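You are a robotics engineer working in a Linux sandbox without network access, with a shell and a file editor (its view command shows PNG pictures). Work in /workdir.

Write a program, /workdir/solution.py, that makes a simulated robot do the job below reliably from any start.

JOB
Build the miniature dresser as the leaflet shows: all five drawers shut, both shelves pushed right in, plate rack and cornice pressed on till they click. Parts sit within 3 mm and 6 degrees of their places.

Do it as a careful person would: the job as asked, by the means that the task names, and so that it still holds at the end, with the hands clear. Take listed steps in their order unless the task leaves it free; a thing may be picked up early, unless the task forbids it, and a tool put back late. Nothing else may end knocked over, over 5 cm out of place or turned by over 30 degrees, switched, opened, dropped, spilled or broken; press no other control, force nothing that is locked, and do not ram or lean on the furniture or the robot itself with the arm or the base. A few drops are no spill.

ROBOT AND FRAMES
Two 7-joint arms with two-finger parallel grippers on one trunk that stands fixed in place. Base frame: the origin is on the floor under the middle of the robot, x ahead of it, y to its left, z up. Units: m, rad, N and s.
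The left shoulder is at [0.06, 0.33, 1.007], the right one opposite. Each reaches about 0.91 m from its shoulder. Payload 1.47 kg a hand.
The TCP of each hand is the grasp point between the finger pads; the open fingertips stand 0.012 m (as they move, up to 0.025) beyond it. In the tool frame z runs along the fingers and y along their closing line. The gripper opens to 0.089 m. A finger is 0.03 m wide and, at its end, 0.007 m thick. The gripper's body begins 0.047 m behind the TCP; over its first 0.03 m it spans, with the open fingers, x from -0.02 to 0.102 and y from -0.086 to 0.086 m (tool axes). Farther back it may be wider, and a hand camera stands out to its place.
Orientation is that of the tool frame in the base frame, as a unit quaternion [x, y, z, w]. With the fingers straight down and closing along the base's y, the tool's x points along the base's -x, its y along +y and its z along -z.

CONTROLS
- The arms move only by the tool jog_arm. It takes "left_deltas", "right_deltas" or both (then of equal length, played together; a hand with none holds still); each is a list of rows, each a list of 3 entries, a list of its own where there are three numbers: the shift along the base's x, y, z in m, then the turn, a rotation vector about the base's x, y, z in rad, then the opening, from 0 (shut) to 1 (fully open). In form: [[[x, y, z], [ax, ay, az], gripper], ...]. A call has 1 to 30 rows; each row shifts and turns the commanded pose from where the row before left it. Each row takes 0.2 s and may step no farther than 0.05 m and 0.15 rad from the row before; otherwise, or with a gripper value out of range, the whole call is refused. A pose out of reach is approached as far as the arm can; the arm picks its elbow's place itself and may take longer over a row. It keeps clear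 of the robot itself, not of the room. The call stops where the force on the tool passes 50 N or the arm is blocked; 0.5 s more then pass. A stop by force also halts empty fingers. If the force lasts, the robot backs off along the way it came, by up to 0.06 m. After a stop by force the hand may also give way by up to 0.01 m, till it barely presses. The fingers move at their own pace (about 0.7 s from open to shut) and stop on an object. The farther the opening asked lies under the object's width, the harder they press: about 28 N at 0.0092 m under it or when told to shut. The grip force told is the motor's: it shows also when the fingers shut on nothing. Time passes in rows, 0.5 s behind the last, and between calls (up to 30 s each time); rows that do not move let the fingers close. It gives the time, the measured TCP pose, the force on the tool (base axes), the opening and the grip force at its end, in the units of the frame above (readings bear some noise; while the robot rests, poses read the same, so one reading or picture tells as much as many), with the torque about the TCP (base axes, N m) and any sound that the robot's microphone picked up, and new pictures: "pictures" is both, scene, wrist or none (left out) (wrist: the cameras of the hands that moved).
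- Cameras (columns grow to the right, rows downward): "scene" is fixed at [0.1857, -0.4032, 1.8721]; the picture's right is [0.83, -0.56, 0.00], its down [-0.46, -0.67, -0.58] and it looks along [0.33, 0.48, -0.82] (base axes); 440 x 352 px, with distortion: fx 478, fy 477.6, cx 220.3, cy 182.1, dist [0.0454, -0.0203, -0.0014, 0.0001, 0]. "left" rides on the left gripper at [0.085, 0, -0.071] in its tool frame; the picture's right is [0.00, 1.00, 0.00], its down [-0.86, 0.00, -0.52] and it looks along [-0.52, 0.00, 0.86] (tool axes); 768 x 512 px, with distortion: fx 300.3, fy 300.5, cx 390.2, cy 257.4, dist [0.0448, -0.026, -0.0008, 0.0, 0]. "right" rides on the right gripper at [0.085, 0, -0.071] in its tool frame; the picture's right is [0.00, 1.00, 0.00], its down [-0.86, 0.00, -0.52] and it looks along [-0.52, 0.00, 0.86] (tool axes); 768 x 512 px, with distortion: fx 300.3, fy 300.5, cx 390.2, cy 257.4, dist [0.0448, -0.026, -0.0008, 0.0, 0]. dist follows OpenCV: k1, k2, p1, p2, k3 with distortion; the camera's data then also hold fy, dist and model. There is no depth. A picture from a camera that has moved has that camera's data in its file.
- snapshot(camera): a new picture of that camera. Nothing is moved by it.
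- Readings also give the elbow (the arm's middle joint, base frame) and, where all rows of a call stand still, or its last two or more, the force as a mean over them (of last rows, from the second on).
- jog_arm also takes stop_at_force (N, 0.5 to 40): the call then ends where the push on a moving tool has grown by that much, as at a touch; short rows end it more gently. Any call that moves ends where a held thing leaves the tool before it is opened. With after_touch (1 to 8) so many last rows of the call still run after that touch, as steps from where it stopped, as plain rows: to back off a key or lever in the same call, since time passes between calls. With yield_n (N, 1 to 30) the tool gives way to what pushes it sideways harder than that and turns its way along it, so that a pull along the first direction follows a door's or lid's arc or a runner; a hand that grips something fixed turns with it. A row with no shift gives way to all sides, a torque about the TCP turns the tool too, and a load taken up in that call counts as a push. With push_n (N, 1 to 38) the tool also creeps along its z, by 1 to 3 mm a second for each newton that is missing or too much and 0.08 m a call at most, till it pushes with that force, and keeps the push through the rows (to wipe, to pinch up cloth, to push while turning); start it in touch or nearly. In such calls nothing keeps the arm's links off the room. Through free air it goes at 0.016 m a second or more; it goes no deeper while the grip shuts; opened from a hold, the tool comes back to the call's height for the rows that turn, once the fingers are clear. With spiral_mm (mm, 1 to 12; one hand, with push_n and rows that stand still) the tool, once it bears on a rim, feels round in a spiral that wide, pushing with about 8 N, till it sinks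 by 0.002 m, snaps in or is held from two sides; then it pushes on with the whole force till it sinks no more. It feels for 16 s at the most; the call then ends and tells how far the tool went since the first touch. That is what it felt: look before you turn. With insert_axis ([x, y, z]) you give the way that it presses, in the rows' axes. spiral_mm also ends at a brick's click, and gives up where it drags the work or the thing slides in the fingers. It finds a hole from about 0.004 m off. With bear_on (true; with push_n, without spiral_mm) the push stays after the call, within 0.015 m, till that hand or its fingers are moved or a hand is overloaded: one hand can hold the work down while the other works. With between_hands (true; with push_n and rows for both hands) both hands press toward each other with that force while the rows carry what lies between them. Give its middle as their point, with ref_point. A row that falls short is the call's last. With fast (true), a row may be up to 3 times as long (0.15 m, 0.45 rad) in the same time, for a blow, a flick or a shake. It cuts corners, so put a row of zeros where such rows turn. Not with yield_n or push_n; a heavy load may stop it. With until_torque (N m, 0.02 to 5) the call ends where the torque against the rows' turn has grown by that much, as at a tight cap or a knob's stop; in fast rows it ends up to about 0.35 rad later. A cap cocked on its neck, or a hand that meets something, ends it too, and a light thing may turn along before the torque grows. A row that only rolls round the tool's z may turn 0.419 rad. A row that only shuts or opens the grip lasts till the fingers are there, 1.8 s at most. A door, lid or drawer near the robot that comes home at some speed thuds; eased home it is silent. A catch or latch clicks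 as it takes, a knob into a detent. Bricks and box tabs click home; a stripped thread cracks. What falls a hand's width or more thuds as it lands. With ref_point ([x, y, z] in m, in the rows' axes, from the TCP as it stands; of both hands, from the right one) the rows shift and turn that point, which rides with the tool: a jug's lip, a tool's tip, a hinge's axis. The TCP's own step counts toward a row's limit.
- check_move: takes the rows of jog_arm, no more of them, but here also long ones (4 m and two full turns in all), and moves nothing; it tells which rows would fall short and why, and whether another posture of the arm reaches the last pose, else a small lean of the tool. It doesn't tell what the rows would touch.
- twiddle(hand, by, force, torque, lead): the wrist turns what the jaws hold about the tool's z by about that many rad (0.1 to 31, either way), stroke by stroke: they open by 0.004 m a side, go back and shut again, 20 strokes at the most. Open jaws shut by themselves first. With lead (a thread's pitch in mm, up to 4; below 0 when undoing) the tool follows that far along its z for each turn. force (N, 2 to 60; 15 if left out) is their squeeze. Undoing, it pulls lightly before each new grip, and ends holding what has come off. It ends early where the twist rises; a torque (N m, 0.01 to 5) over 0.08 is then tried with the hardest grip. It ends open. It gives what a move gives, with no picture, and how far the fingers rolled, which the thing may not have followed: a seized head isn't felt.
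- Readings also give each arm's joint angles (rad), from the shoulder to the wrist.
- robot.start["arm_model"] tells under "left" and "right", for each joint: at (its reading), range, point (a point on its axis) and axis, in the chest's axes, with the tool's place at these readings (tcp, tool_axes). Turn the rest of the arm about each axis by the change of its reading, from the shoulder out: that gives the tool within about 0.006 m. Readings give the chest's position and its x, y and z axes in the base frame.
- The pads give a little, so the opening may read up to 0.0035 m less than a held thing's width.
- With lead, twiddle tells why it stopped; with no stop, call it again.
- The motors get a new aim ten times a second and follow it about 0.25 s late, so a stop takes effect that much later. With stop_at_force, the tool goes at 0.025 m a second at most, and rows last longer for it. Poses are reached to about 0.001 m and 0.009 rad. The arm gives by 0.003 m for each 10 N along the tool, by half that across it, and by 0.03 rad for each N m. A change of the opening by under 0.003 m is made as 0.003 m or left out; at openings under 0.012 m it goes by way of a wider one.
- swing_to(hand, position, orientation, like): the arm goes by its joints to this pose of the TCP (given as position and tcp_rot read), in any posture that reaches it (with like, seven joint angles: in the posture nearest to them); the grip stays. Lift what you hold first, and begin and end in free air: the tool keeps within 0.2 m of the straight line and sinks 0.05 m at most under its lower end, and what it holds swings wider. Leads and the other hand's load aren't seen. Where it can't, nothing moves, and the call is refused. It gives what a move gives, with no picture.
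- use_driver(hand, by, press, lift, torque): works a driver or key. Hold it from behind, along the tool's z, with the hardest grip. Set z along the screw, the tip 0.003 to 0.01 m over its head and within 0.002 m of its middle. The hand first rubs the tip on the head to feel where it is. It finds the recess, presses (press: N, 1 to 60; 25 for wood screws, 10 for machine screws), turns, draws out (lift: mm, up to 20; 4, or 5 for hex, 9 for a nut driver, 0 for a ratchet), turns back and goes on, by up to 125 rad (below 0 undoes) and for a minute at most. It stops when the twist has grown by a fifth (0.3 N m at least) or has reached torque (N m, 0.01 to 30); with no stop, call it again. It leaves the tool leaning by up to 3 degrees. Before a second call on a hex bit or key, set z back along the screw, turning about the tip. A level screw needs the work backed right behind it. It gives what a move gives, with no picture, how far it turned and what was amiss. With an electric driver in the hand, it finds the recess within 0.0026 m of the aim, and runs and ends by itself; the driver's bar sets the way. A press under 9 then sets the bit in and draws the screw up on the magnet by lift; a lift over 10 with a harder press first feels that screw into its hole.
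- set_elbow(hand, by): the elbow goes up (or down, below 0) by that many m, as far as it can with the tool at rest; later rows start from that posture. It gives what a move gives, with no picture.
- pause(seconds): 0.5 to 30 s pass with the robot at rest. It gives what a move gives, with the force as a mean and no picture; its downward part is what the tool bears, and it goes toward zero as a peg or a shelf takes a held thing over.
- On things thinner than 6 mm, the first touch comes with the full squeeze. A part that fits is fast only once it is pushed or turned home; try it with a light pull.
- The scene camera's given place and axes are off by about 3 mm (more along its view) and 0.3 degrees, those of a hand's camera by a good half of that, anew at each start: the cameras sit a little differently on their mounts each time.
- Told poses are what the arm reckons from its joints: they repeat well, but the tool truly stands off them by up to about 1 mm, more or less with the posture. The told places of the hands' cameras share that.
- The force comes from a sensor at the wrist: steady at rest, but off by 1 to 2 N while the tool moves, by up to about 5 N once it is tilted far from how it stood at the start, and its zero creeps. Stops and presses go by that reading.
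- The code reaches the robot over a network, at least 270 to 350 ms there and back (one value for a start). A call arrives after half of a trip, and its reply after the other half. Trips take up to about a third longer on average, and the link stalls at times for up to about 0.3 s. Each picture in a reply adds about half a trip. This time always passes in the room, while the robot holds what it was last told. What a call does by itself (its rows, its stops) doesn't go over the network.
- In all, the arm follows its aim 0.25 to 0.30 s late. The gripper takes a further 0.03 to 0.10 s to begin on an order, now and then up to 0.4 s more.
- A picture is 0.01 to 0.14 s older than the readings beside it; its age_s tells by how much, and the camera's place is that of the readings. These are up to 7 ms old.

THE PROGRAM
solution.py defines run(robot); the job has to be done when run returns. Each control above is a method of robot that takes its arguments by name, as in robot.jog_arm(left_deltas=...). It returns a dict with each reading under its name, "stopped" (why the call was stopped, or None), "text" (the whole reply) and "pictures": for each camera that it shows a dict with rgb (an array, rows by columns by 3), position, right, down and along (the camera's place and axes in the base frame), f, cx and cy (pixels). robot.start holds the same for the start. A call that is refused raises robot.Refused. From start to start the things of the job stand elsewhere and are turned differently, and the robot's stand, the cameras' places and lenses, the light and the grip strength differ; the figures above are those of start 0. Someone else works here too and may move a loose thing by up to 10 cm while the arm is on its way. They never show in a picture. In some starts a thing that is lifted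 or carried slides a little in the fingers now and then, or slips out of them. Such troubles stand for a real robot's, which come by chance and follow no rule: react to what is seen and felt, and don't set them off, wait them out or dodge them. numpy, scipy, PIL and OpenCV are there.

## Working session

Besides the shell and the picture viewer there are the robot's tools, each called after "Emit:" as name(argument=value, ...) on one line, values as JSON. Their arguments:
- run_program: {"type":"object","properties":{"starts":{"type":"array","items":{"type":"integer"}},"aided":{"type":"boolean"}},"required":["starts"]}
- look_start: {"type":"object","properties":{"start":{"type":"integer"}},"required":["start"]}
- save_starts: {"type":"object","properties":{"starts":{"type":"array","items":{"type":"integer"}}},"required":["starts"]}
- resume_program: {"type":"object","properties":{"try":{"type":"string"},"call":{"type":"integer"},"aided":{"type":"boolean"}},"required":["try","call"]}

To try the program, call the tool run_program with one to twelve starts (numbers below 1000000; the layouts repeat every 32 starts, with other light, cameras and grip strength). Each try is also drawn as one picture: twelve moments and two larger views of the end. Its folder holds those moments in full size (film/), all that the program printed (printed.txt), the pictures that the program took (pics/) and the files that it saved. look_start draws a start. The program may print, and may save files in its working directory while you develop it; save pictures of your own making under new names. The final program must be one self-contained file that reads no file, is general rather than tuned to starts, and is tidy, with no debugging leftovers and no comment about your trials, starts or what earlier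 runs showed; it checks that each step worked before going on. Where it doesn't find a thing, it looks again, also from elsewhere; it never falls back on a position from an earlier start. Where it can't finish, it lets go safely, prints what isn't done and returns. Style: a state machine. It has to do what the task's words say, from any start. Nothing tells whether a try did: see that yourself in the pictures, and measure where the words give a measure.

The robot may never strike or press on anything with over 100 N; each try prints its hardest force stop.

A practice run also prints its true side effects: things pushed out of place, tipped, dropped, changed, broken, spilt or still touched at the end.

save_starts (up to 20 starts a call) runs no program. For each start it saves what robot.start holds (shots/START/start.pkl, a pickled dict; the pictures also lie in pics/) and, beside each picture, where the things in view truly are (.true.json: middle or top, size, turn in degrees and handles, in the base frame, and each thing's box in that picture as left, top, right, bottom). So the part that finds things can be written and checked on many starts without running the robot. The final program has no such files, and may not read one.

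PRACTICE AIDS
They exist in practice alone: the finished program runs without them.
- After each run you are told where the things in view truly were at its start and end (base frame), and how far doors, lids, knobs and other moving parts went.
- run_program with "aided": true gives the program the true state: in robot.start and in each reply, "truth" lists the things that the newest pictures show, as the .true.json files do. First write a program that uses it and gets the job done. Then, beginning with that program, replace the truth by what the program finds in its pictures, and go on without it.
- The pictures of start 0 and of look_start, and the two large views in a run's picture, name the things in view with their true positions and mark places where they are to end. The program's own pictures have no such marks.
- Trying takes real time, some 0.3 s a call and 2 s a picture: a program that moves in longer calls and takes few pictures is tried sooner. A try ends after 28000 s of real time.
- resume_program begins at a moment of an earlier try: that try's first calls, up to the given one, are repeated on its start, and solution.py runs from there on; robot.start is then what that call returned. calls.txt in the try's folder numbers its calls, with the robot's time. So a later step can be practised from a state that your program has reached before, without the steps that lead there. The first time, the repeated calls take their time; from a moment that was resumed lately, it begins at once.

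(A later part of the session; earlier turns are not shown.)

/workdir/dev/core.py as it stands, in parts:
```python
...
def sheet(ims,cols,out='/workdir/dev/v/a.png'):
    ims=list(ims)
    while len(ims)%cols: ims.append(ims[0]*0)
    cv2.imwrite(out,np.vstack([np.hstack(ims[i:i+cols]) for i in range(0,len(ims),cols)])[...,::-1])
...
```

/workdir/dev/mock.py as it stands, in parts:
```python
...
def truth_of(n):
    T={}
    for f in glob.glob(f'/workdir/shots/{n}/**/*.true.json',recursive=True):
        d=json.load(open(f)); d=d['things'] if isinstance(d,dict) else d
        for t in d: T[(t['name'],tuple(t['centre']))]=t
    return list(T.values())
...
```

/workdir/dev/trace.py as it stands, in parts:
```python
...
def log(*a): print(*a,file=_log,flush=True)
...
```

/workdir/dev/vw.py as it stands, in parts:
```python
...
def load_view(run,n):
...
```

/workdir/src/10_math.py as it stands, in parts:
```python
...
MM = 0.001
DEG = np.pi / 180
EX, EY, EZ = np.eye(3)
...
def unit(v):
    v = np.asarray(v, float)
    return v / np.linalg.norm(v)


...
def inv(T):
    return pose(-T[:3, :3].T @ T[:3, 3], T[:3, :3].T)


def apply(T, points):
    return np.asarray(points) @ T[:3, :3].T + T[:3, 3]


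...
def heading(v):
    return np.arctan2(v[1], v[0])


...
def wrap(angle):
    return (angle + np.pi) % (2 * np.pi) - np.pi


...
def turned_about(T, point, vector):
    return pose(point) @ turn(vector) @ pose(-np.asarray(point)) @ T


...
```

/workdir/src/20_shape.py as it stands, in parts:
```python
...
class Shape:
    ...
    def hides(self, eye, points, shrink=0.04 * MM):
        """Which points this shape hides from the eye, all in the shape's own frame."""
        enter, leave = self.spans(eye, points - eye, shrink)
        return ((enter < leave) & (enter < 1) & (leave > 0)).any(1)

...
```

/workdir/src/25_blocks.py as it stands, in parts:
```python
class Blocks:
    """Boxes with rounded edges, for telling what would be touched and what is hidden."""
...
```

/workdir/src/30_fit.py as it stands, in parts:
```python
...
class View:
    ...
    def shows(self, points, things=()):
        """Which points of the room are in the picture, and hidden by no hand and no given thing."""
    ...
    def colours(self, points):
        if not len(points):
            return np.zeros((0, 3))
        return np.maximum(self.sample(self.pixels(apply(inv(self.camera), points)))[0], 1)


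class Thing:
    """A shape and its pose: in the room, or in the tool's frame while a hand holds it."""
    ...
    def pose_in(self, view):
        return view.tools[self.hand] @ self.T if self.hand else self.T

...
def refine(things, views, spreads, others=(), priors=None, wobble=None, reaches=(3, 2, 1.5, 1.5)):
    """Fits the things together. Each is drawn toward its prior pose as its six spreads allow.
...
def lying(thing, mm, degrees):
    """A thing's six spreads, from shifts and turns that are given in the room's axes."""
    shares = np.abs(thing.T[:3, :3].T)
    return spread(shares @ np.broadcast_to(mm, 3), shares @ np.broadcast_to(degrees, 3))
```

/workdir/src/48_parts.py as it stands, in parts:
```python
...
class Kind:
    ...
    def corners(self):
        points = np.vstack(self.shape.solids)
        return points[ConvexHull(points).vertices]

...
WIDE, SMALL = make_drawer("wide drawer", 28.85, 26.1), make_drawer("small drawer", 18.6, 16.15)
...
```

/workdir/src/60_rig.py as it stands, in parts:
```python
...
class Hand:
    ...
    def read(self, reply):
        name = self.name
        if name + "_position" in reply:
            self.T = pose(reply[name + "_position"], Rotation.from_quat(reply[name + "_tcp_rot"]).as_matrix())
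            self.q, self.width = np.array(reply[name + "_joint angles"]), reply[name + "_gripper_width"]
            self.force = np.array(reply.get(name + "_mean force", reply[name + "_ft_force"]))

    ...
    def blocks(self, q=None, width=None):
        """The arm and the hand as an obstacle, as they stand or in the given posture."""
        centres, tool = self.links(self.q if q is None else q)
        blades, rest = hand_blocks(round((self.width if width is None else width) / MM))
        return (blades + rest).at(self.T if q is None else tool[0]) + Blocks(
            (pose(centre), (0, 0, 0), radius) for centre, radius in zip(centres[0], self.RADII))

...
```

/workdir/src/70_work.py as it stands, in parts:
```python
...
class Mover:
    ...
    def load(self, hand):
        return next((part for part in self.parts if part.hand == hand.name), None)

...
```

View /workdir/dev/v/a.png

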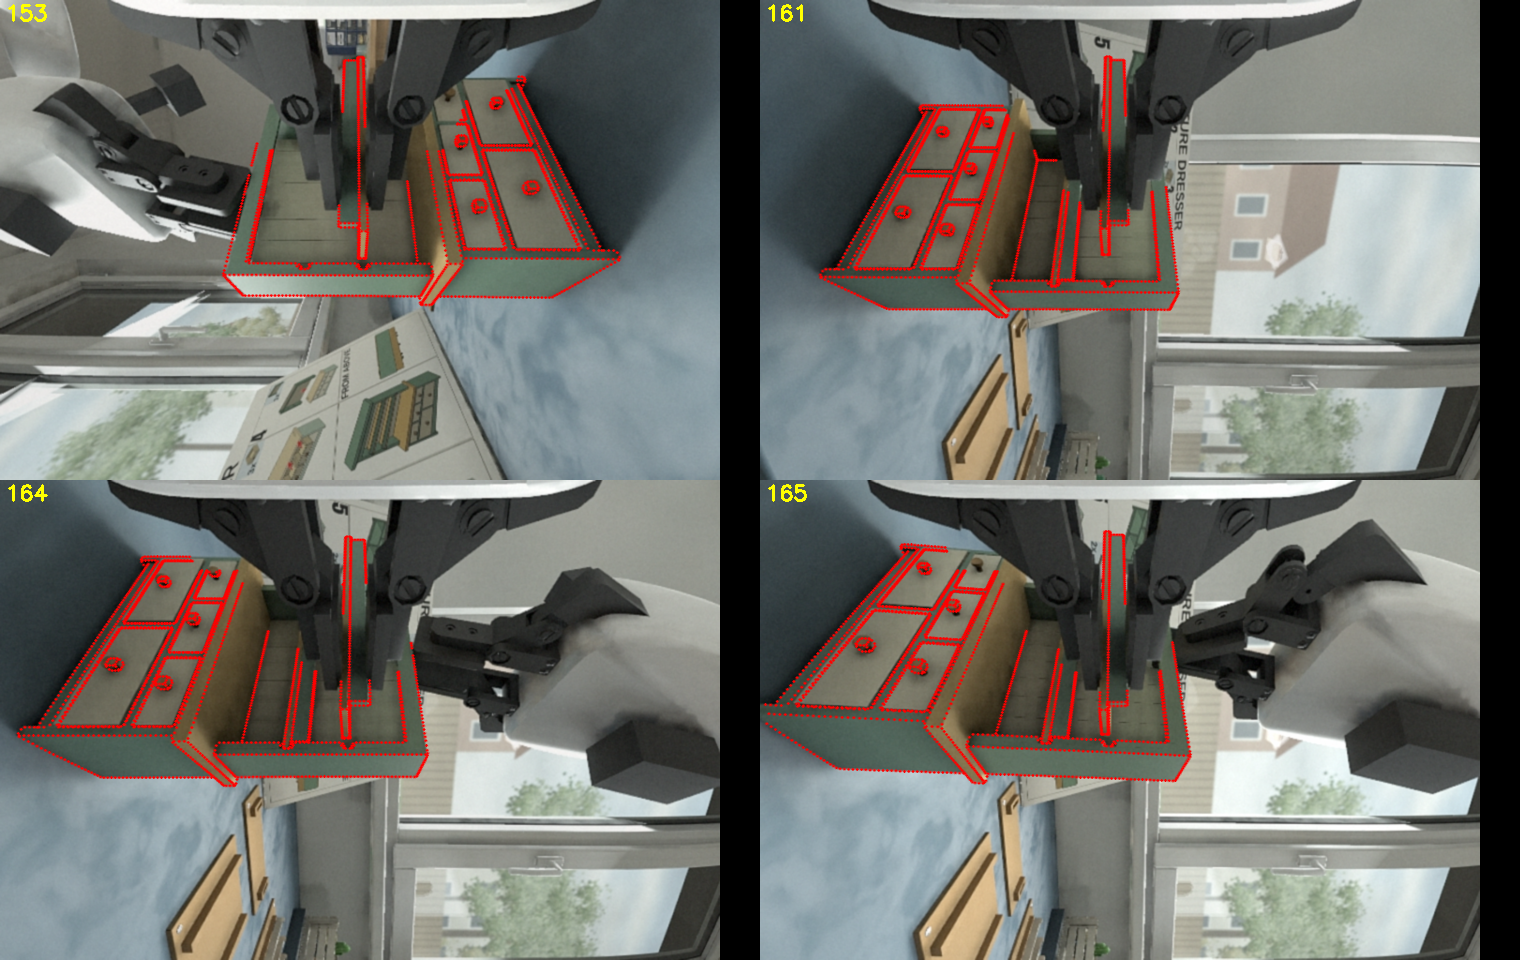

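```bash
cd /workdir; cat > /tmp/z.py <<'E'
exec(open('/workdir/dev/vw.py').read().split("if __name__")[0])
ims=[]
for n in (163,164,165):
    v,p,st=load_view('16/1',n); print(st['width'],st['T'][1][:3,3],v.tools['right'][:3,3])
    im=np.clip(v.image,0,255).astype(np.uint8)[::-1,::-1][130:330,360:660]; ims.append(cv2.resize((255*(im/255)**0.6).astype(np.uint8),(600,400),interpolation=cv2.INTER_CUBIC))
v,p,st=load_view('16/1',162); ims.append(cv2.resize(np.clip(v.image,0,255).astype(np.uint8)[::-1,::-1],(600,400)))
sheet(ims,2)
E
python3 /tmp/z.py; grep "call 660" runs/016_start1/log.txt | head -1; sed -n 650,661p runs/016_start1/calls.txt | cut -c1-200
```

```text
[0.0109, 0.0187] [0.5954 0.0827 0.9237] [0.5949 0.0826 0.9239]
[0.0109, 0.019] [0.5953 0.0851 0.9181] [0.5954 0.0827 0.9237]
[0.0109, 0.0177] [0.5935 0.0812 0.9314] [0.5953 0.0851 0.9181]
    call 660 jog_arm STOP stopped in row 3 (right hand): the held thing left the tool; the commanded pose is now the measured one [] {} [([-1.3, 0.0, 0.0], 10.9), ([1.3, 3.4, 13.3], 22.8)]
650 1465.1 s jog_arm
651 1466.6 s jog_arm
652 1469.5 s jog_arm
653 1471.3 s jog_arm
654 1471.7 s snapshot
655 1474.5 s jog_arm
656 1474.9 s snapshot
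657 1478.1 s jog_arm
658 1480.7 s jog_arm
659 1481.2 s snapshot
660 1485.0 s jog_arm
661 1487.2 s jog_arm
```

View /workdir/dev/v/a.png

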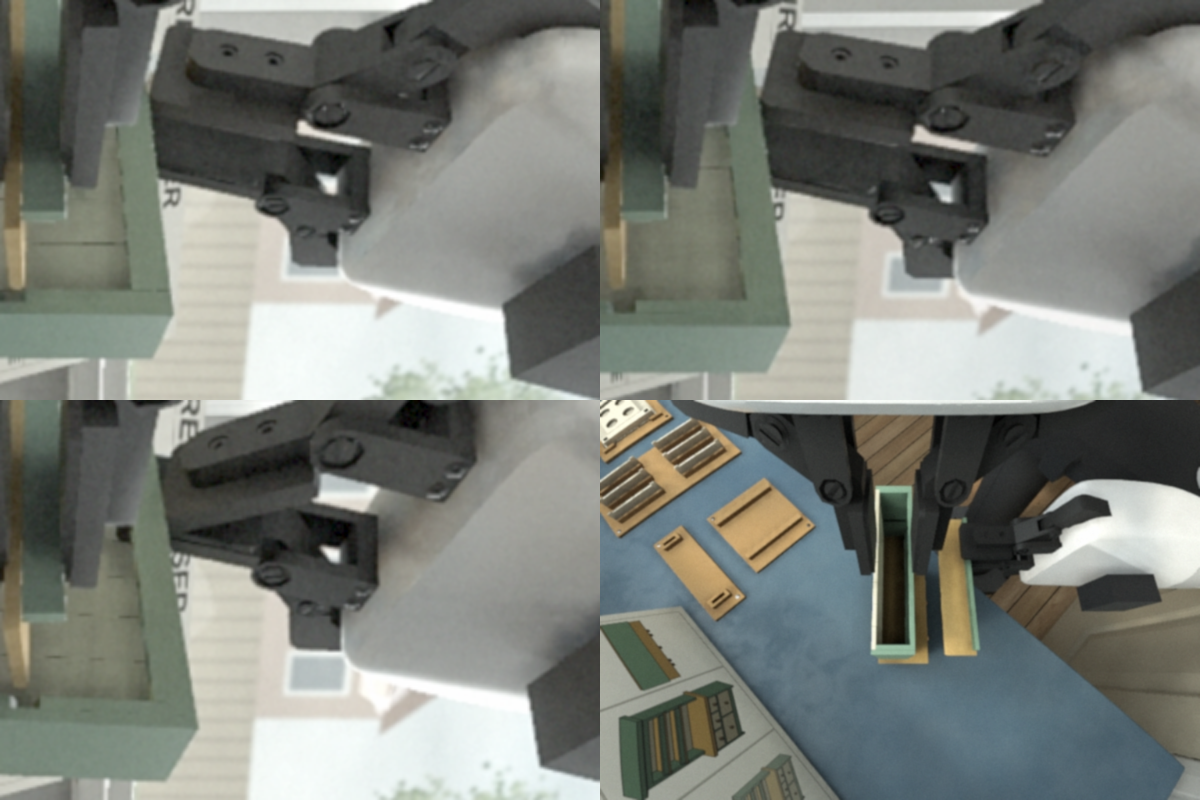

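```bash
cd /workdir; cat > dev/t_knob.py <<'E'
exec(open('/workdir/dev/vw.py').read().split("if __name__")[0])
exec(open('/workdir/dev/mock.py').read().split("exec(open('/workdir/dev/core.py').read())")[1].split("if __name__")[0])
def knob_marks(part,view,others):
    """for both ends: contrast and the knob's size in px; nan if hidden"""
    out=[]; h=part.shape.high[2]/2; T=part.pose_in(view); eye=view.camera[:3,3]
    for M in (T,T@turned_about(np.eye(4),part.kind.middle,EZ*np.pi)):
        body=Thing(part.shape,M)
        spots=np.array([(x,y,h/MM+z) for x in (-1.5,-.75,0,.75,1.5) for y in (-5.5,-4.5,-3.5) for z in (-1.5,0,1.5)])*MM
        side=np.array([(s*MM,0,0) for s in (-6.5,6.5)])
        P=np.array([apply(M,spots),*(apply(M,spots+s) for s in side)])
        back=inv(M); ok=view.shows(P.reshape(-1,3),others).reshape(3,-1).all(0)
        ok&=~Blocks(part.kind.blocks.rows[:-1]).hides(apply(back,eye),spots)
        if ok.mean()<0.6: out.append((np.nan,0,0,0)); continue
        C=np.log(np.array([view.colours(p[ok]) for p in P])+6)
        d=np.linalg.norm(C[0]-(C[1]+C[2])/2,axis=1)-np.linalg.norm(C[1]-C[2],axis=1)/2
        warm=(C[...,0]-C[...,2]); wd=warm[0]-np.maximum(warm[1],warm[2])
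        ray=unit(apply(back,eye)-spots.mean(0))
        out.append((np.percentile(d,80),np.percentile(wd,80),5.8*MM*view.focus[0]/np.linalg.norm(P[0].mean(0)-eye),abs(ray[0])))
    return out
if __name__=='__main__':
  rows=[]
  for s in (0,1,2,3,5,6):
    tr=[t for t in truth_of(s) if 'drawer' in t['name']]
    for f in sorted(glob.glob(f'/workdir/runs/016_start{s}/v*.pkl')):
        n=int(f[-7:-4]); v,parts,st=load_view(f'16/{s}',n)
        if n<7: parts=load_view(f'16/{s}',7)[1]
        for p in parts:
            if p.kind not in (WIDE,SMALL): continue
            c=apply(p.pose_in(v),p.shape.centre); lab=0
            if not p.hand:
                m=[t for t in tr if np.linalg.norm(np.array(t['centre'])-c)<0.012]
                if not m: continue
                lab=1 if abs(wrap(m[0]['yaw']*DEG-heading(p.T[:,0])))<1 else -1
                if not v.shows(apply(p.T,p.shape.corners())).mean()>0.4: continue
                refine([p],[v],[lying(p,2,1.5)],parts)
            for e,r in enumerate(knob_marks(p,v,[o for o in parts if o is not p])):
                if not np.isnan(r[0]): rows.append((s,n,lab*(1-2*e),e,*r))
  R=np.array(rows); np.save('/tmp/knob.npy',R)
  import matplotlib
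E
python3 dev/t_knob.py 2>&1 | tail -1; cat > /tmp/p.py <<'E'
import numpy as np
np.set_printoptions(precision=2,suppress=True,linewidth=170)
R=np.load('/tmp/knob.npy')
for lo,hi in((0,4),(4,6),(6,9),(9,99)):
  for sl,sh in ((0,.75),(.75,1)):
    for lab in(1,-1):
        r=R[(R[:,2]==lab)&(R[:,6]>=lo)&(R[:,6]<hi)&(R[:,7]>=sl)&(R[:,7]<sh)]
        if len(r): print(lo,hi,sl,lab,len(r),np.percentile(r[:,4],[0,5,25,50,75,95,100]),np.percentile(r[:,5],[0,5,25,50,75,95,100]))
r=R[R[:,2]==0]
for e in (0,1): print(e,np.histogram(r[r[:,3]==e,4],np.arange(-.1,1,.05))[0],np.histogram(r[r[:,3]==e,5],np.arange(-.1,.6,.04))[0])
E
python3 /tmp/p.py
```

```text
ModuleNotFoundError: No module named 'matplotlib'
0 4 0 1 20 [0.13 0.18 0.38 0.56 0.76 0.98 1.14] [0.22 0.22 0.25 0.26 0.28 0.3  0.34]
0 4 0 -1 6 [-0.04 -0.04 -0.01  0.01  0.02  0.07  0.09] [-0.04 -0.04 -0.02 -0.    0.    0.    0.01]
0 4 0.75 1 26 [-0.02 -0.01  0.04  0.14  0.35  0.64  0.89] [0.   0.03 0.05 0.07 0.17 0.29 0.44]
0 4 0.75 -1 23 [-0.19 -0.19 -0.04 -0.01  0.02  0.15  0.22] [-0.09 -0.07 -0.04 -0.01  0.01  0.03  0.04]
4 6 0 1 88 [-0.04  0.02  0.27  0.48  0.83  1.18  1.58] [-0.02 -0.    0.32  0.39  0.54  0.73  0.88]
4 6 0 -1 57 [-0.07 -0.03  0.02  0.04  0.06  0.24  1.46] [-0.02 -0.01 -0.    0.    0.01  0.25  0.72]
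4 6 0.75 1 39 [-0.04  0.07  0.23  0.39  0.61  0.84  1.05] [-0.02  0.    0.21  0.27  0.33  0.4   0.5 ]
4 6 0.75 -1 58 [-0.15 -0.11 -0.05 -0.01  0.01  0.06  0.34] [-0.03 -0.02 -0.01 -0.    0.    0.02  0.3 ]
6 9 0 1 153 [-0.04  0.01  0.29  0.47  0.65  1.34  2.25] [-0.01  0.    0.36  0.4   0.53  0.77  0.9 ]
6 9 0 -1 173 [-0.06 -0.02  0.02  0.05  0.19  0.61  1.45] [-0.01 -0.01  0.    0.01  0.36  0.46  0.89]
6 9 0.75 1 16 [-0.2  -0.11  0.24  0.43  0.65  0.87  0.92] [0.01 0.25 0.39 0.48 0.59 0.66 0.73]
6 9 0.75 -1 95 [-0.06 -0.01  0.04  0.08  0.26  0.59  0.83] [-0.01  0.    0.01  0.02  0.36  0.4   0.46]
9 99 0 1 48 [-0.02  0.02  0.2   0.61  0.93  1.39  2.69] [-0.02 -0.01  0.29  0.64  0.81  0.88  1.03]
9 99 0 -1 89 [-0.11 -0.01  0.03  0.04  0.06  0.15  0.8 ] [-0.02 -0.01  0.    0.01  0.01  0.04  0.77]
9 99 0.75 1 8 [0.42 0.43 0.45 0.47 0.49 0.54 0.54] [0.69 0.69 0.71 0.71 0.73 0.74 0.74]
9 99 0.75 -1 8 [-0.14 -0.08  0.04  0.08  0.1   0.13  0.14] [-0.    0.    0.01  0.01  0.02  0.02  0.03]
0 [  3   3 105  10   4   0   1   3   0  21  17  20  22  36  26  26  13   5   4   5   1] [  0   4 123   2   0   0   0   0   0   0   2  23  46  84  28   7   2]
1 [3 7 9 8 2 0 2 2 0 1 1 0 0 0 0 1 0 0 0 0 0] [ 0  8 35  0  0  0  0  0  0  0  0  0  0  1  0  0  0]
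```

```bash
cd /workdir; cat > /tmp/p.py <<'E'
import numpy as np,collections
R=np.load('/tmp/knob.npy')
for nm,m in(('false knob',(R[:,2]==-1)&(R[:,5]>0.12)),('missed',(R[:,2]==1)&(R[:,5]<0.12)&(R[:,7]<.75))):
    d=collections.defaultdict(list)
    for r in R[m]: d[int(r[0])].append((int(r[1]),int(r[3])))
    print(nm,{k:(len(v),v[:9],v[-1]) for k,v in d.items()})
E
python3 /tmp/p.py; grep -h "found\|TURNED" runs/016_start{0,1,5,6}/log.txt | grep -o "('[a-z]* drawer[^)]*)', [0-9]*)\|facing.*TURNED" | tr '\n' ' ' | cut -c1-2500
```

```text
false knob {1: (4, [(10, 0), (11, 0), (18, 0), (19, 0)], (19, 0)), 5: (1, [(100, 0)], (100, 0)), 6: (102, [(1, 0), (2, 0), (3, 0), (4, 0), (14, 0), (16, 0), (17, 0), (18, 0), (19, 0)], (166, 0))}
missed {1: (10, [(1, 1), (3, 1), (4, 1), (5, 1), (6, 1), (16, 1), (18, 1), (19, 1), (23, 1)], (25, 1)), 2: (1, [(19, 0)], (19, 0)), 5: (10, [(94, 1), (95, 1), (96, 1), (98, 1), (99, 1), (100, 1), (101, 1), (102, 1), (103, 1)], (104, 1)), 6: (24, [(4, 1), (5, 1), (20, 1), (35, 1), (40, 1), (47, 1), (54, 1), (59, 1), (64, 1)], (161, 1))}
facing wide drawer 0 -> 6 TURNED ('small drawer', '(0.601 0.484 0.738 y13 t0)', 22) ('small drawer', '(0.729 0.358 0.738 y89 t0)', 98) ('wide drawer', '(0.609 0.367 0.743 y147 t0)', 6) ('small drawer', '(0.709 0.285 0.738 y-167 t0)', 40) ('wide drawer', '(0.585 0.257 0.743 y56 t0)', 57) facing small drawer 0 -> 193 TURNED facing cornice 0 -> 152 TURNED ('wide drawer', '(0.549 0.236 0.744 y158 t0)', 86) ('wide drawer', '(0.568 0.141 0.744 y114 t0)', 83) ('small drawer', '(0.655 0.344 0.739 y-144 t0)', 72) ('small drawer', '(0.648 0.223 0.739 y141 t0)', 96) ('small drawer', '(0.706 0.070 0.739 y-70 t180)', 193) ('small drawer', '(0.709 0.071 0.739 y110 t0)', 60) facing plate rack 81 -> 76 TURNED facing small drawer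 0 -> 3 TURNED ('wide drawer', '(0.552 0.340 0.744 y51 t0)', 3) ('small drawer', '(0.677 0.215 0.739 y-67 t0)', 40) ('small drawer', '(0.672 0.383 0.739 y-108 t0)', 54) ('small drawer', '(0.669 0.291 0.739 y-29 t0)', 3) ('wide drawer', '(0.594 0.165 0.744 y105 t0)', 47) ('wide drawer', '(0.577 0.341 0.743 y-96 t0)', 34) ('wide drawer', '(0.555 0.205 0.743 y-122 t0)', 104) ('small drawer', '(0.668 0.314 0.738 y-57 t0)', 21) ('small drawer', '(0.709 0.420 0.738 y89 t0)', 19) ('small drawer', '(0.725 0.150 0.738 y26 t180)', 107) facing small drawer 19 -> 11 TURNED 
```

```bash
cd /workdir; cat dev/t_find.py dev/sv.py | head -70; ls runs | tr '\n' ' '
```

```text
exec(open('/workdir/dev/sv.py').read().split("if __name__")[0])
KN={'dresser base':BASE,'wide dresser drawer':WIDE,'small dresser drawer':SMALL,'plate rack':RACK,'dresser shelf':SHELF,'dresser cornice':CORNICE}
class Fake:
    def __init__(s,n): s.start=pickle.load(open(f'/workdir/shots/{int(n)%32}/start.pkl','rb'))
for n in sys.argv[1:]:
    views,truth,bT=load_survey(n); r=Fake(n); w=Observer(r); t=time.time(); ok=w.find_table(r.start['pictures']); e=gap(w.bench.T,bT)
    tints=[table_tint(v,bT) for v in views]
    for i,v in enumerate(views): v.table=np.median([x for x in (tints[:4] if i<4 else tints[4:]) if x is not None],0)
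    refine([w.bench], views, [spread((5, 5, 0.5), (0, 0, 0.4))], wobble=1 * MM, reaches=(8, 5, 3, 2))
    search(w.leaflet, views, spread((45, 35, 0), (0, 0, 7)), (), 6000); refine([w.leaflet], views, [spread((5, 5, 0), (0, 0, 1))], wobble=1 * MM)
    w.furnish(w.bench.T,w.leaflet.T); w.find(views,*apply(w.bench.T,WORK_AREA)); o=[]
    for p in sorted(w.parts,key=lambda p:p.kind.name):
        tt=[x for x in truth if KN.get(x['name']) is p.kind]; c=apply(p.T,p.shape.centre); x=min(tt,key=lambda x:np.linalg.norm(c-x['centre']))
        o.append('%s %.1f,%.0f r%.2f f%d'%(p.kind.name[:2],np.linalg.norm(c-x['centre'])*1000,wrap(heading(p.T[:,0])-x['yaw']*DEG)/DEG,rating(p,w.nearest(p,views),w.others(p)),p.facing))
    print(n,ok,'%.0fs'%(time.time()-t),len(w.parts),' | '.join(o),flush=True)
    pickle.dump(dict(bench=w.bench.T,leaflet=w.leaflet.T,parts=[(p.kind.name,p.T) for p in w.parts]),open(f'/workdir/dev/found_{n}.pkl','wb'))
exec(open('/workdir/dev/core.py').read())
def load_survey(n,run='011'):
    d=pickle.load(open(f'/workdir/runs/{run}_start{n}/survey.pkl','rb'))
    views=[View(v['pic'],v['camera'],v['tools'],Blocks(v['screens'])) for v in d['views']]
    T={}
    for tr in d['truth']:
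        for t in tr: T[(t['name'],tuple(t['centre']))]=t
    return views,list(T.values()),d['bench']
if __name__=='__main__':
    ims=[]
    for a in sys.argv[1:]:
        n,ks=a.split(':'); views,_,_=load_survey(n)
        for k in ks: ims.append(cv2.resize(np.clip(views[int(k)].image,0,255).astype(np.uint8)[::-1,::-1],None,fx=0.66,fy=0.66,interpolation=cv2.INTER_AREA))
    sheet(ims,3)
002_start1 004_start0 005_start19 006_start0 007_start0 008_start0 009_start0 010_start1 010_start4 011_start1 011_start11 011_start13 011_start23 011_start28 011_start3 011_start30 011_start31 011_start4 011_start5 012_start0 013_start0 014_start0 015_start0 016_start0 016_start1 016_start2 016_start3 016_start5 016_start6 
```

```bash
cd /workdir; sed -n 1,5p runs/016_start5/log.txt | cut -c1-150; grep -n "gauge\|TROUBLE\|move \|LOSE\|held\|touch" runs/016_start5/log.txt | sed -n '8,75p' | cut -c1-130 | awk '!/held|touch 8 True/' | head -60
```

```text
ORIENT None call 0 t=0.0 cpu 0
SURVEY None call 0 t=0.0 cpu 1
  TROUBLE the left arm has no free way call 6 v 3
RECOVER None call 6 t=None cpu 4
PLAN None call 6 t=None cpu 4
51:    move wide drawer l c5.6 pick 0,58,4.97,3.14 g[ 0. -4. 33.] o68 slot left 21 o74
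58:    move wide drawer l c3.6 pick - g[-0. -2. 32.] o68 slot left 21 o74
76:  TROUBLE the left wide drawer has missed its place call 81 v 25
80:    move wide drawer l c4.0 pick - g[-0. -1. 35.] o68 slot left 21 o74
86:    move wide drawer l c3.5 pick - g[-0. -2. 34.] o68 slot left 21 o74
104:  TROUBLE the left wide drawer has missed its place call 102 v 31
108:    move wide drawer l c3.6 pick - g[-0. -2. 34.] o68 slot left 21 o74
114:    move wide drawer l c3.5 pick - g[-0. -2. 34.] o68 slot left 21 o74
133:    touch 14 True moved 8.4 short 10.6 [0.7 0.4 0.5]
137:  TROUBLE the dresser has moved call 128 v 38
141:    move wide drawer l c3.9 pick 0,58,5.5,3.14 g[  0. -12.  19.] o74 slot left 21 o74
147:    gauge v40 left wide drawer True [0.1 -0.0 0.3|0.0 -0.2 -0.7] left 0.4 aside 0.8 ang 0.8 r0.91
150:    move wide drawer l c5.2 pick 0,58,4.97,3.14 g[ 0. -4. 33.] o74 slot left 21 o74
157:    move wide drawer l c5.2 pick 0,58,4.97,3.14 g[ 0. -4. 33.] o74 slot left 21 o74
164:    move wide drawer l c3.1 pick - g[-0. -4. 33.] o68 slot left 21 o74
184:  TROUBLE the right wide drawer has missed its place call 168 v 49
188:    move wide drawer l c2.9 pick - g[-0. -4. 33.] o68 slot left 21 o74
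206:  TROUBLE the right wide drawer has missed its place call 187 v 54
210:    move wide drawer l c2.9 pick - g[-0. -4. 33.] o68 slot left 21 o74
231:  TROUBLE the right wide drawer has missed its place call 208 v 60
235:    move wide drawer l c2.9 pick - g[-0. -4. 33.] o68 slot left 21 o74
253:  TROUBLE the right wide drawer has missed its place call 227 v 65
257:    move wide drawer l c2.9 pick - g[-0. -4. 33.] o68 slot left 21 o74
281:  TROUBLE the right wide drawer has missed its place call 250 v 72
285:    move wide drawer l c3.0 pick - g[-0. -4. 33.] o68 slot left 21 o74
303:  TROUBLE the right wide drawer has missed its place call 269 v 77
307:    move wide drawer l c2.9 pick - g[-0. -4. 33.] o68 slot left 21 o74
325:  TROUBLE the right wide drawer has missed its place call 288 v 82
329:    move wide drawer l c2.9 pick - g[-0. -4. 33.] o68 slot left 21 o74
342:    touch 8 False moved 9.4 short 1.4 [-4.1  1.5  4.2]
346:    touch 14 False moved 11.2 short 4.8 [-11.4   5.8   9.5]
350:    touch 14 False moved 35.6 short 0.5 [-0.4  0.4  0.3]
353:    gauge v89 right wide drawer True [0.1 -4.5 0.1|-0.2 -0.1 1.0] left 5.0 aside 0.8 ang 1.1 r1.02
357:    touch 14 False moved 15.3 short 0.8 [-0.5  0.6  0.2]
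360:    gauge v91 right wide drawer True [-0.1 0.1 -0.2|0.3 0.0 0.3] left 0.2 aside 0.3 ang 0.4 r1.12
363:    move small drawer l c2.5 pick 0,37,4.71,0 g[ 0. 20. 30.] o53 table (0.548 0.357 0.731 y-135 t0) o53
371:    move small drawer l c1.6 pick - g[-0. 20. 30.] o47 table (0.548 0.357 0.731 y-135 t0) o53
375:    touch 3 True moved 4.0 short 2.1 [ 0.  -0.1  0. ]
380:    move small drawer l c6.3 pick 0,37,4.71,3.14 g[ 0. -2. 30.] o53 slot left 21 o47
388:    move small drawer l c6.4 pick 0,37,4.71,3.14 g[ 0. -2. 30.] o53 slot left 21 o47
395:    move small drawer l c4.5 pick - g[-0. -2. 30.] o47 slot left 21 o53
411:    touch 8 False moved 9.5 short 1.1 [ 0.  -0.2  0. ]
415:    touch 14 False moved 14.7 short 0.2 [ 0.  -0.2  0.2]
419:    touch 14 False moved 30.0 short 1.3 [-0.2  0.8  0.3]
422:    gauge v106 left small drawer True [0.1 0.0 -0.1|0.7 0.2 0.7] left 0.4 aside 0.6 ang 1.0 r1.14
425:    move small drawer l c6.2 pick 0,37,4.71,3.14 g[ 0. -2. 30.] o53 slot left 21 o47
```

```bash
cd /workdir; grep -n "gauge\|TROUBLE\|move .*pick [0-9]\|LOSE\|touch 14" runs/016_start1/log.txt | cut -c1-140 | head -48; grep -B6 "dresser has moved" runs/016_start1/log.txt | cut -c1-150
```

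```text
16:    move wide drawer l c3.4 pick 0,58,4.71,0 g[ 0. 20. 30.] o74 table (0.687 0.170 0.731 y-135 t0) o74
34:    move cornice l c3.6 pick 1,34,4.45,0 g[-6. -3. 27.] o50 table (0.737 0.330 0.737 y-135 t0) o50
50:    move base l c0.7 pick 1,51,4.71,0 g[ 0.  0. 83.] o67 table (0.575 0.060 0.731 y-125 t0) o67
65:    move wide drawer l c5.1 pick 0,58,4.97,3.14 g[ 0. -4. 33.] o74 slot left 21 o74
77:  TROUBLE the dresser has moved call 81 v 23
88:    LOSE small drawer (0.725 0.077 0.747 y-70 t180) v 26
102:    touch 14 False moved 16.1 short 0.9 [-0.6  0.1 -0.8]
106:    touch 14 False moved 30.5 short 0.8 [ 0.   0.8 -1.5]
109:    gauge v31 left wide drawer True [0.2 0.1 -0.2|0.0 0.0 0.1] left -0.0 aside 0.2 ang 0.1 r1.18
116:    move wide drawer l c5.6 pick 0,58,4.97,3.14 g[ 0. -4. 33.] o74 slot left 21 o74
140:  TROUBLE the right wide drawer has missed its place call 145 v 39
167:  TROUBLE the right wide drawer has missed its place call 168 v 46
188:    touch 14 False moved 14.3 short 0.6 [-1.4  1.1 -2.5]
192:    touch 14 False moved 31.6 short 0.7 [-0.7  0.5 -0.2]
195:    gauge v53 right wide drawer True [0.2 -0.0 -0.2|-0.1 -0.1 -0.2] left 0.1 aside 0.5 ang 0.2 r1.18
198:    move small drawer l c9.6 pick 0,37,4.71,0 g[ 0. -2. 30.] o53 slot left 21 o47
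224:  TROUBLE the left small drawer has missed its place call 231 v 60
246:  TROUBLE the left small drawer has missed its place call 250 v 65
268:  TROUBLE the left small drawer has missed its place call 269 v 70
290:  TROUBLE the left small drawer has missed its place call 288 v 75
312:  TROUBLE the left small drawer has missed its place call 308 v 80
334:  TROUBLE the left small drawer has missed its place call 328 v 85
356:  TROUBLE the left small drawer has missed its place call 344 v 90
378:  TROUBLE the left small drawer has missed its place call 360 v 95
403:  TROUBLE the left small drawer has missed its place call 378 v 101
424:    touch 14 False moved 15.5 short 1.4 [-1.6  1.9  2.5]
428:    touch 14 False moved 32.0 short 0.3 [-0.9  0.7  0.1]
431:    gauge v108 left small drawer True [-0.0 -0.4 -0.1|0.1 0.1 1.0] left 0.7 aside 0.7 ang 1.0 r1.13
434:    move small drawer l c6.2 pick 0,37,4.71,3.14 g[ 0. -2. 30.] o53 slot left 21 o53
460:    touch 14 False moved 15.8 short 0.4 [-0.5  1.3 -0.9]
464:    touch 14 False moved 31.0 short 1.0 [-1.   0.4 -0.1]
467:    gauge v117 middle small drawer True [-0.1 0.1 -0.2|0.3 0.0 -0.2] left 0.0 aside 0.1 ang 0.3 r1.13
470:    move small drawer l c6.3 pick 0,37,4.71,3.14 g[ 0. -2. 30.] o53 slot left 21 o53
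494:    touch 14 False moved 17.2 short 0.7 [-2.1 -0.4 -0.5]
496:  TROUBLE the right arm was stopped (stopped in row 5 (right hand): the held thing left the tool; the commanded pose is now the measured
501:    gauge v124 right small drawer True [-0.4 -18.6 -0.4|0.0 -0.1 -0.6] left 18.8 aside 0.4 ang 0.6 r1.09
505:    touch 14 False moved 28.7 short 0.5 [-1.3  0.9 -0.1]
508:    gauge v126 right small drawer True [-0.3 -0.1 -0.2|0.2 0.2 -0.0] left 0.2 aside 0.3 ang 0.2 r1.13
511:    move plate rack r c4.2 pick 1,3,1.83,3.14,0.61 g[25. 12. -4.] o30 -> l 1,28,4.71,0 g[ 0.  0. 93.] at [ 0.57 -0.1   0.94] slot left 0
516:    move plate rack l c6.0 pick 1,3,4.97,3.14,0.44 g[-25.  12. 100.] o20 slot left 0 o9
537:  TROUBLE the plate rack has missed its place call 526 v 134
562:    gauge v141 plate rack True [0.1 0.1 -0.2|-0.3 0.1 -0.1] left -0.0 aside 0.2 ang 0.3 r1.11
568:  TROUBLE the left arm was stopped (stopped in row 3 (left hand): the held thing left the tool; the commanded pose is now the measured o
573:    gauge v143 plate rack True [0.1 0.1 -0.0|-0.2 0.1 -0.1] left 0.1 aside 0.2 ang 0.2 r1.12
579:  TROUBLE the left arm was stopped (stopped in row 4 (left hand): the held thing left the tool; the commanded pose is now the measured o
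584:    gauge v145 plate rack True [0.0 0.1 0.1|-0.1 0.0 -0.1] left 0.1 aside 0.3 ang 0.1 r1.13
587:    move shelf r c2.7 pick 1,24,4.71,3.14 g[11. 12. 21.] o40 -> l 2,11,1.57,0 g[-31. -18.   6.] at [ 0.56 -0.16  0.86] slot left 0 o27
613:    touch 14 False moved 19.3 short 1.6 [-3.   1.3 -0.4]
    move wide drawer l c2.6 pick - g[-0. -5. 34.] o68 slot left 21 o74
    track v22 wide drawer left True [0.0 0.4 -0.1|1.0 -0.0 -0.0] r1.10
    track v22 base  True [1.6 -5.6 -0.9|-0.3 -0.1 -0.5] r0.97
    measure v22 1 [-0.9 -65.2 19.3|1.3 -0.0 0.1] left 65.9 aside 20.3 ang 1.3 dresser [1.5 -5.6 -0.3|-0.4 0.0 -0.3]
    tips right c2.1 [-0.5  -0.29 -0.82] [-13.83  11.56  94.13]
    track v23 base  True [-1.3 6.3 0.6|0.4 0.0 0.4] r1.16
  TROUBLE the dresser has moved call 81 v 23
```

```bash
cd /workdir; ls; wc src/*.py; ls dev runs | head -120
```

```text
__pycache__
dev
pics
runs
shots
solution.py
src
start0
   113    354   2494 src/10_math.py
   114    635   5406 src/20_shape.py
    76    435   3714 src/25_blocks.py
   210   1342  10685 src/30_fit.py
   143   1059   8580 src/35_find.py
   104    701   5128 src/40_arm.py
    48    329   2185 src/45_hand.py
   189   1643  11620 src/48_parts.py
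   128    691   6144 src/60_rig.py
   127    739   6448 src/65_plan.py
   157    940   8141 src/70_work.py
   225   1478  12100 src/75_see.py
   362   2896  22673 src/80_choose.py
   281   1337  12713 src/85_handle.py
   196    906   8664 src/90_run.py
  2473  15485 126695 total
dev:
bench_0.pkl
bench_1.pkl
bench_10.pkl
bench_11.pkl
bench_12.pkl
bench_13.pkl
bench_14.pkl
bench_15.pkl
bench_16.pkl
bench_17.pkl
bench_18.pkl
bench_19.pkl
bench_2.pkl
bench_20.pkl
bench_21.pkl
bench_22.pkl
bench_23.pkl
bench_24.pkl
bench_25.pkl
bench_26.pkl
bench_27.pkl
bench_28.pkl
bench_29.pkl
bench_3.pkl
bench_30.pkl
bench_31.pkl
bench_4.pkl
bench_5.pkl
bench_6.pkl
bench_7.pkl
bench_8.pkl
bench_9.pkl
build.sh
core.py
e1.py
e2.py
e3.py
e4.py
found_1.pkl
found_11.pkl
found_13.pkl
found_23.pkl
found_28.pkl
found_3.pkl
found_30.pkl
found_31.pkl
found_4.pkl
found_5.pkl
go.sh
k0.py
lib0.py
m_base.py
m_drw.py
m_fin.py
m_fin2.py
m_rack.py
m_room.py
m_shelf.py
m_shelf2.py
meas.py
mock.py
ortho.py
r2.py
rect.py
show.py
sub.py
sv.py
t1.py
t_bench.py
t_col.py
t_find.py
t_hand.py
t_knob.py
t_twin.py
tab.py
trace.py
v
vv.py
vw.py
x1.py
x2.py
x_lib.py
z.py

runs:
002_start1
004_start0
005_start19
006_start0
007_start0
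008_start0
009_start0
010_start1
010_start4
011_start1
011_start11
011_start13
011_start23
011_start28
011_start3
011_start30
011_start31
011_start4
011_start5
012_start0
013_start0
014_start0
015_start0
016_start0
016_start1
016_start2
016_start3
016_start5
016_start6
```

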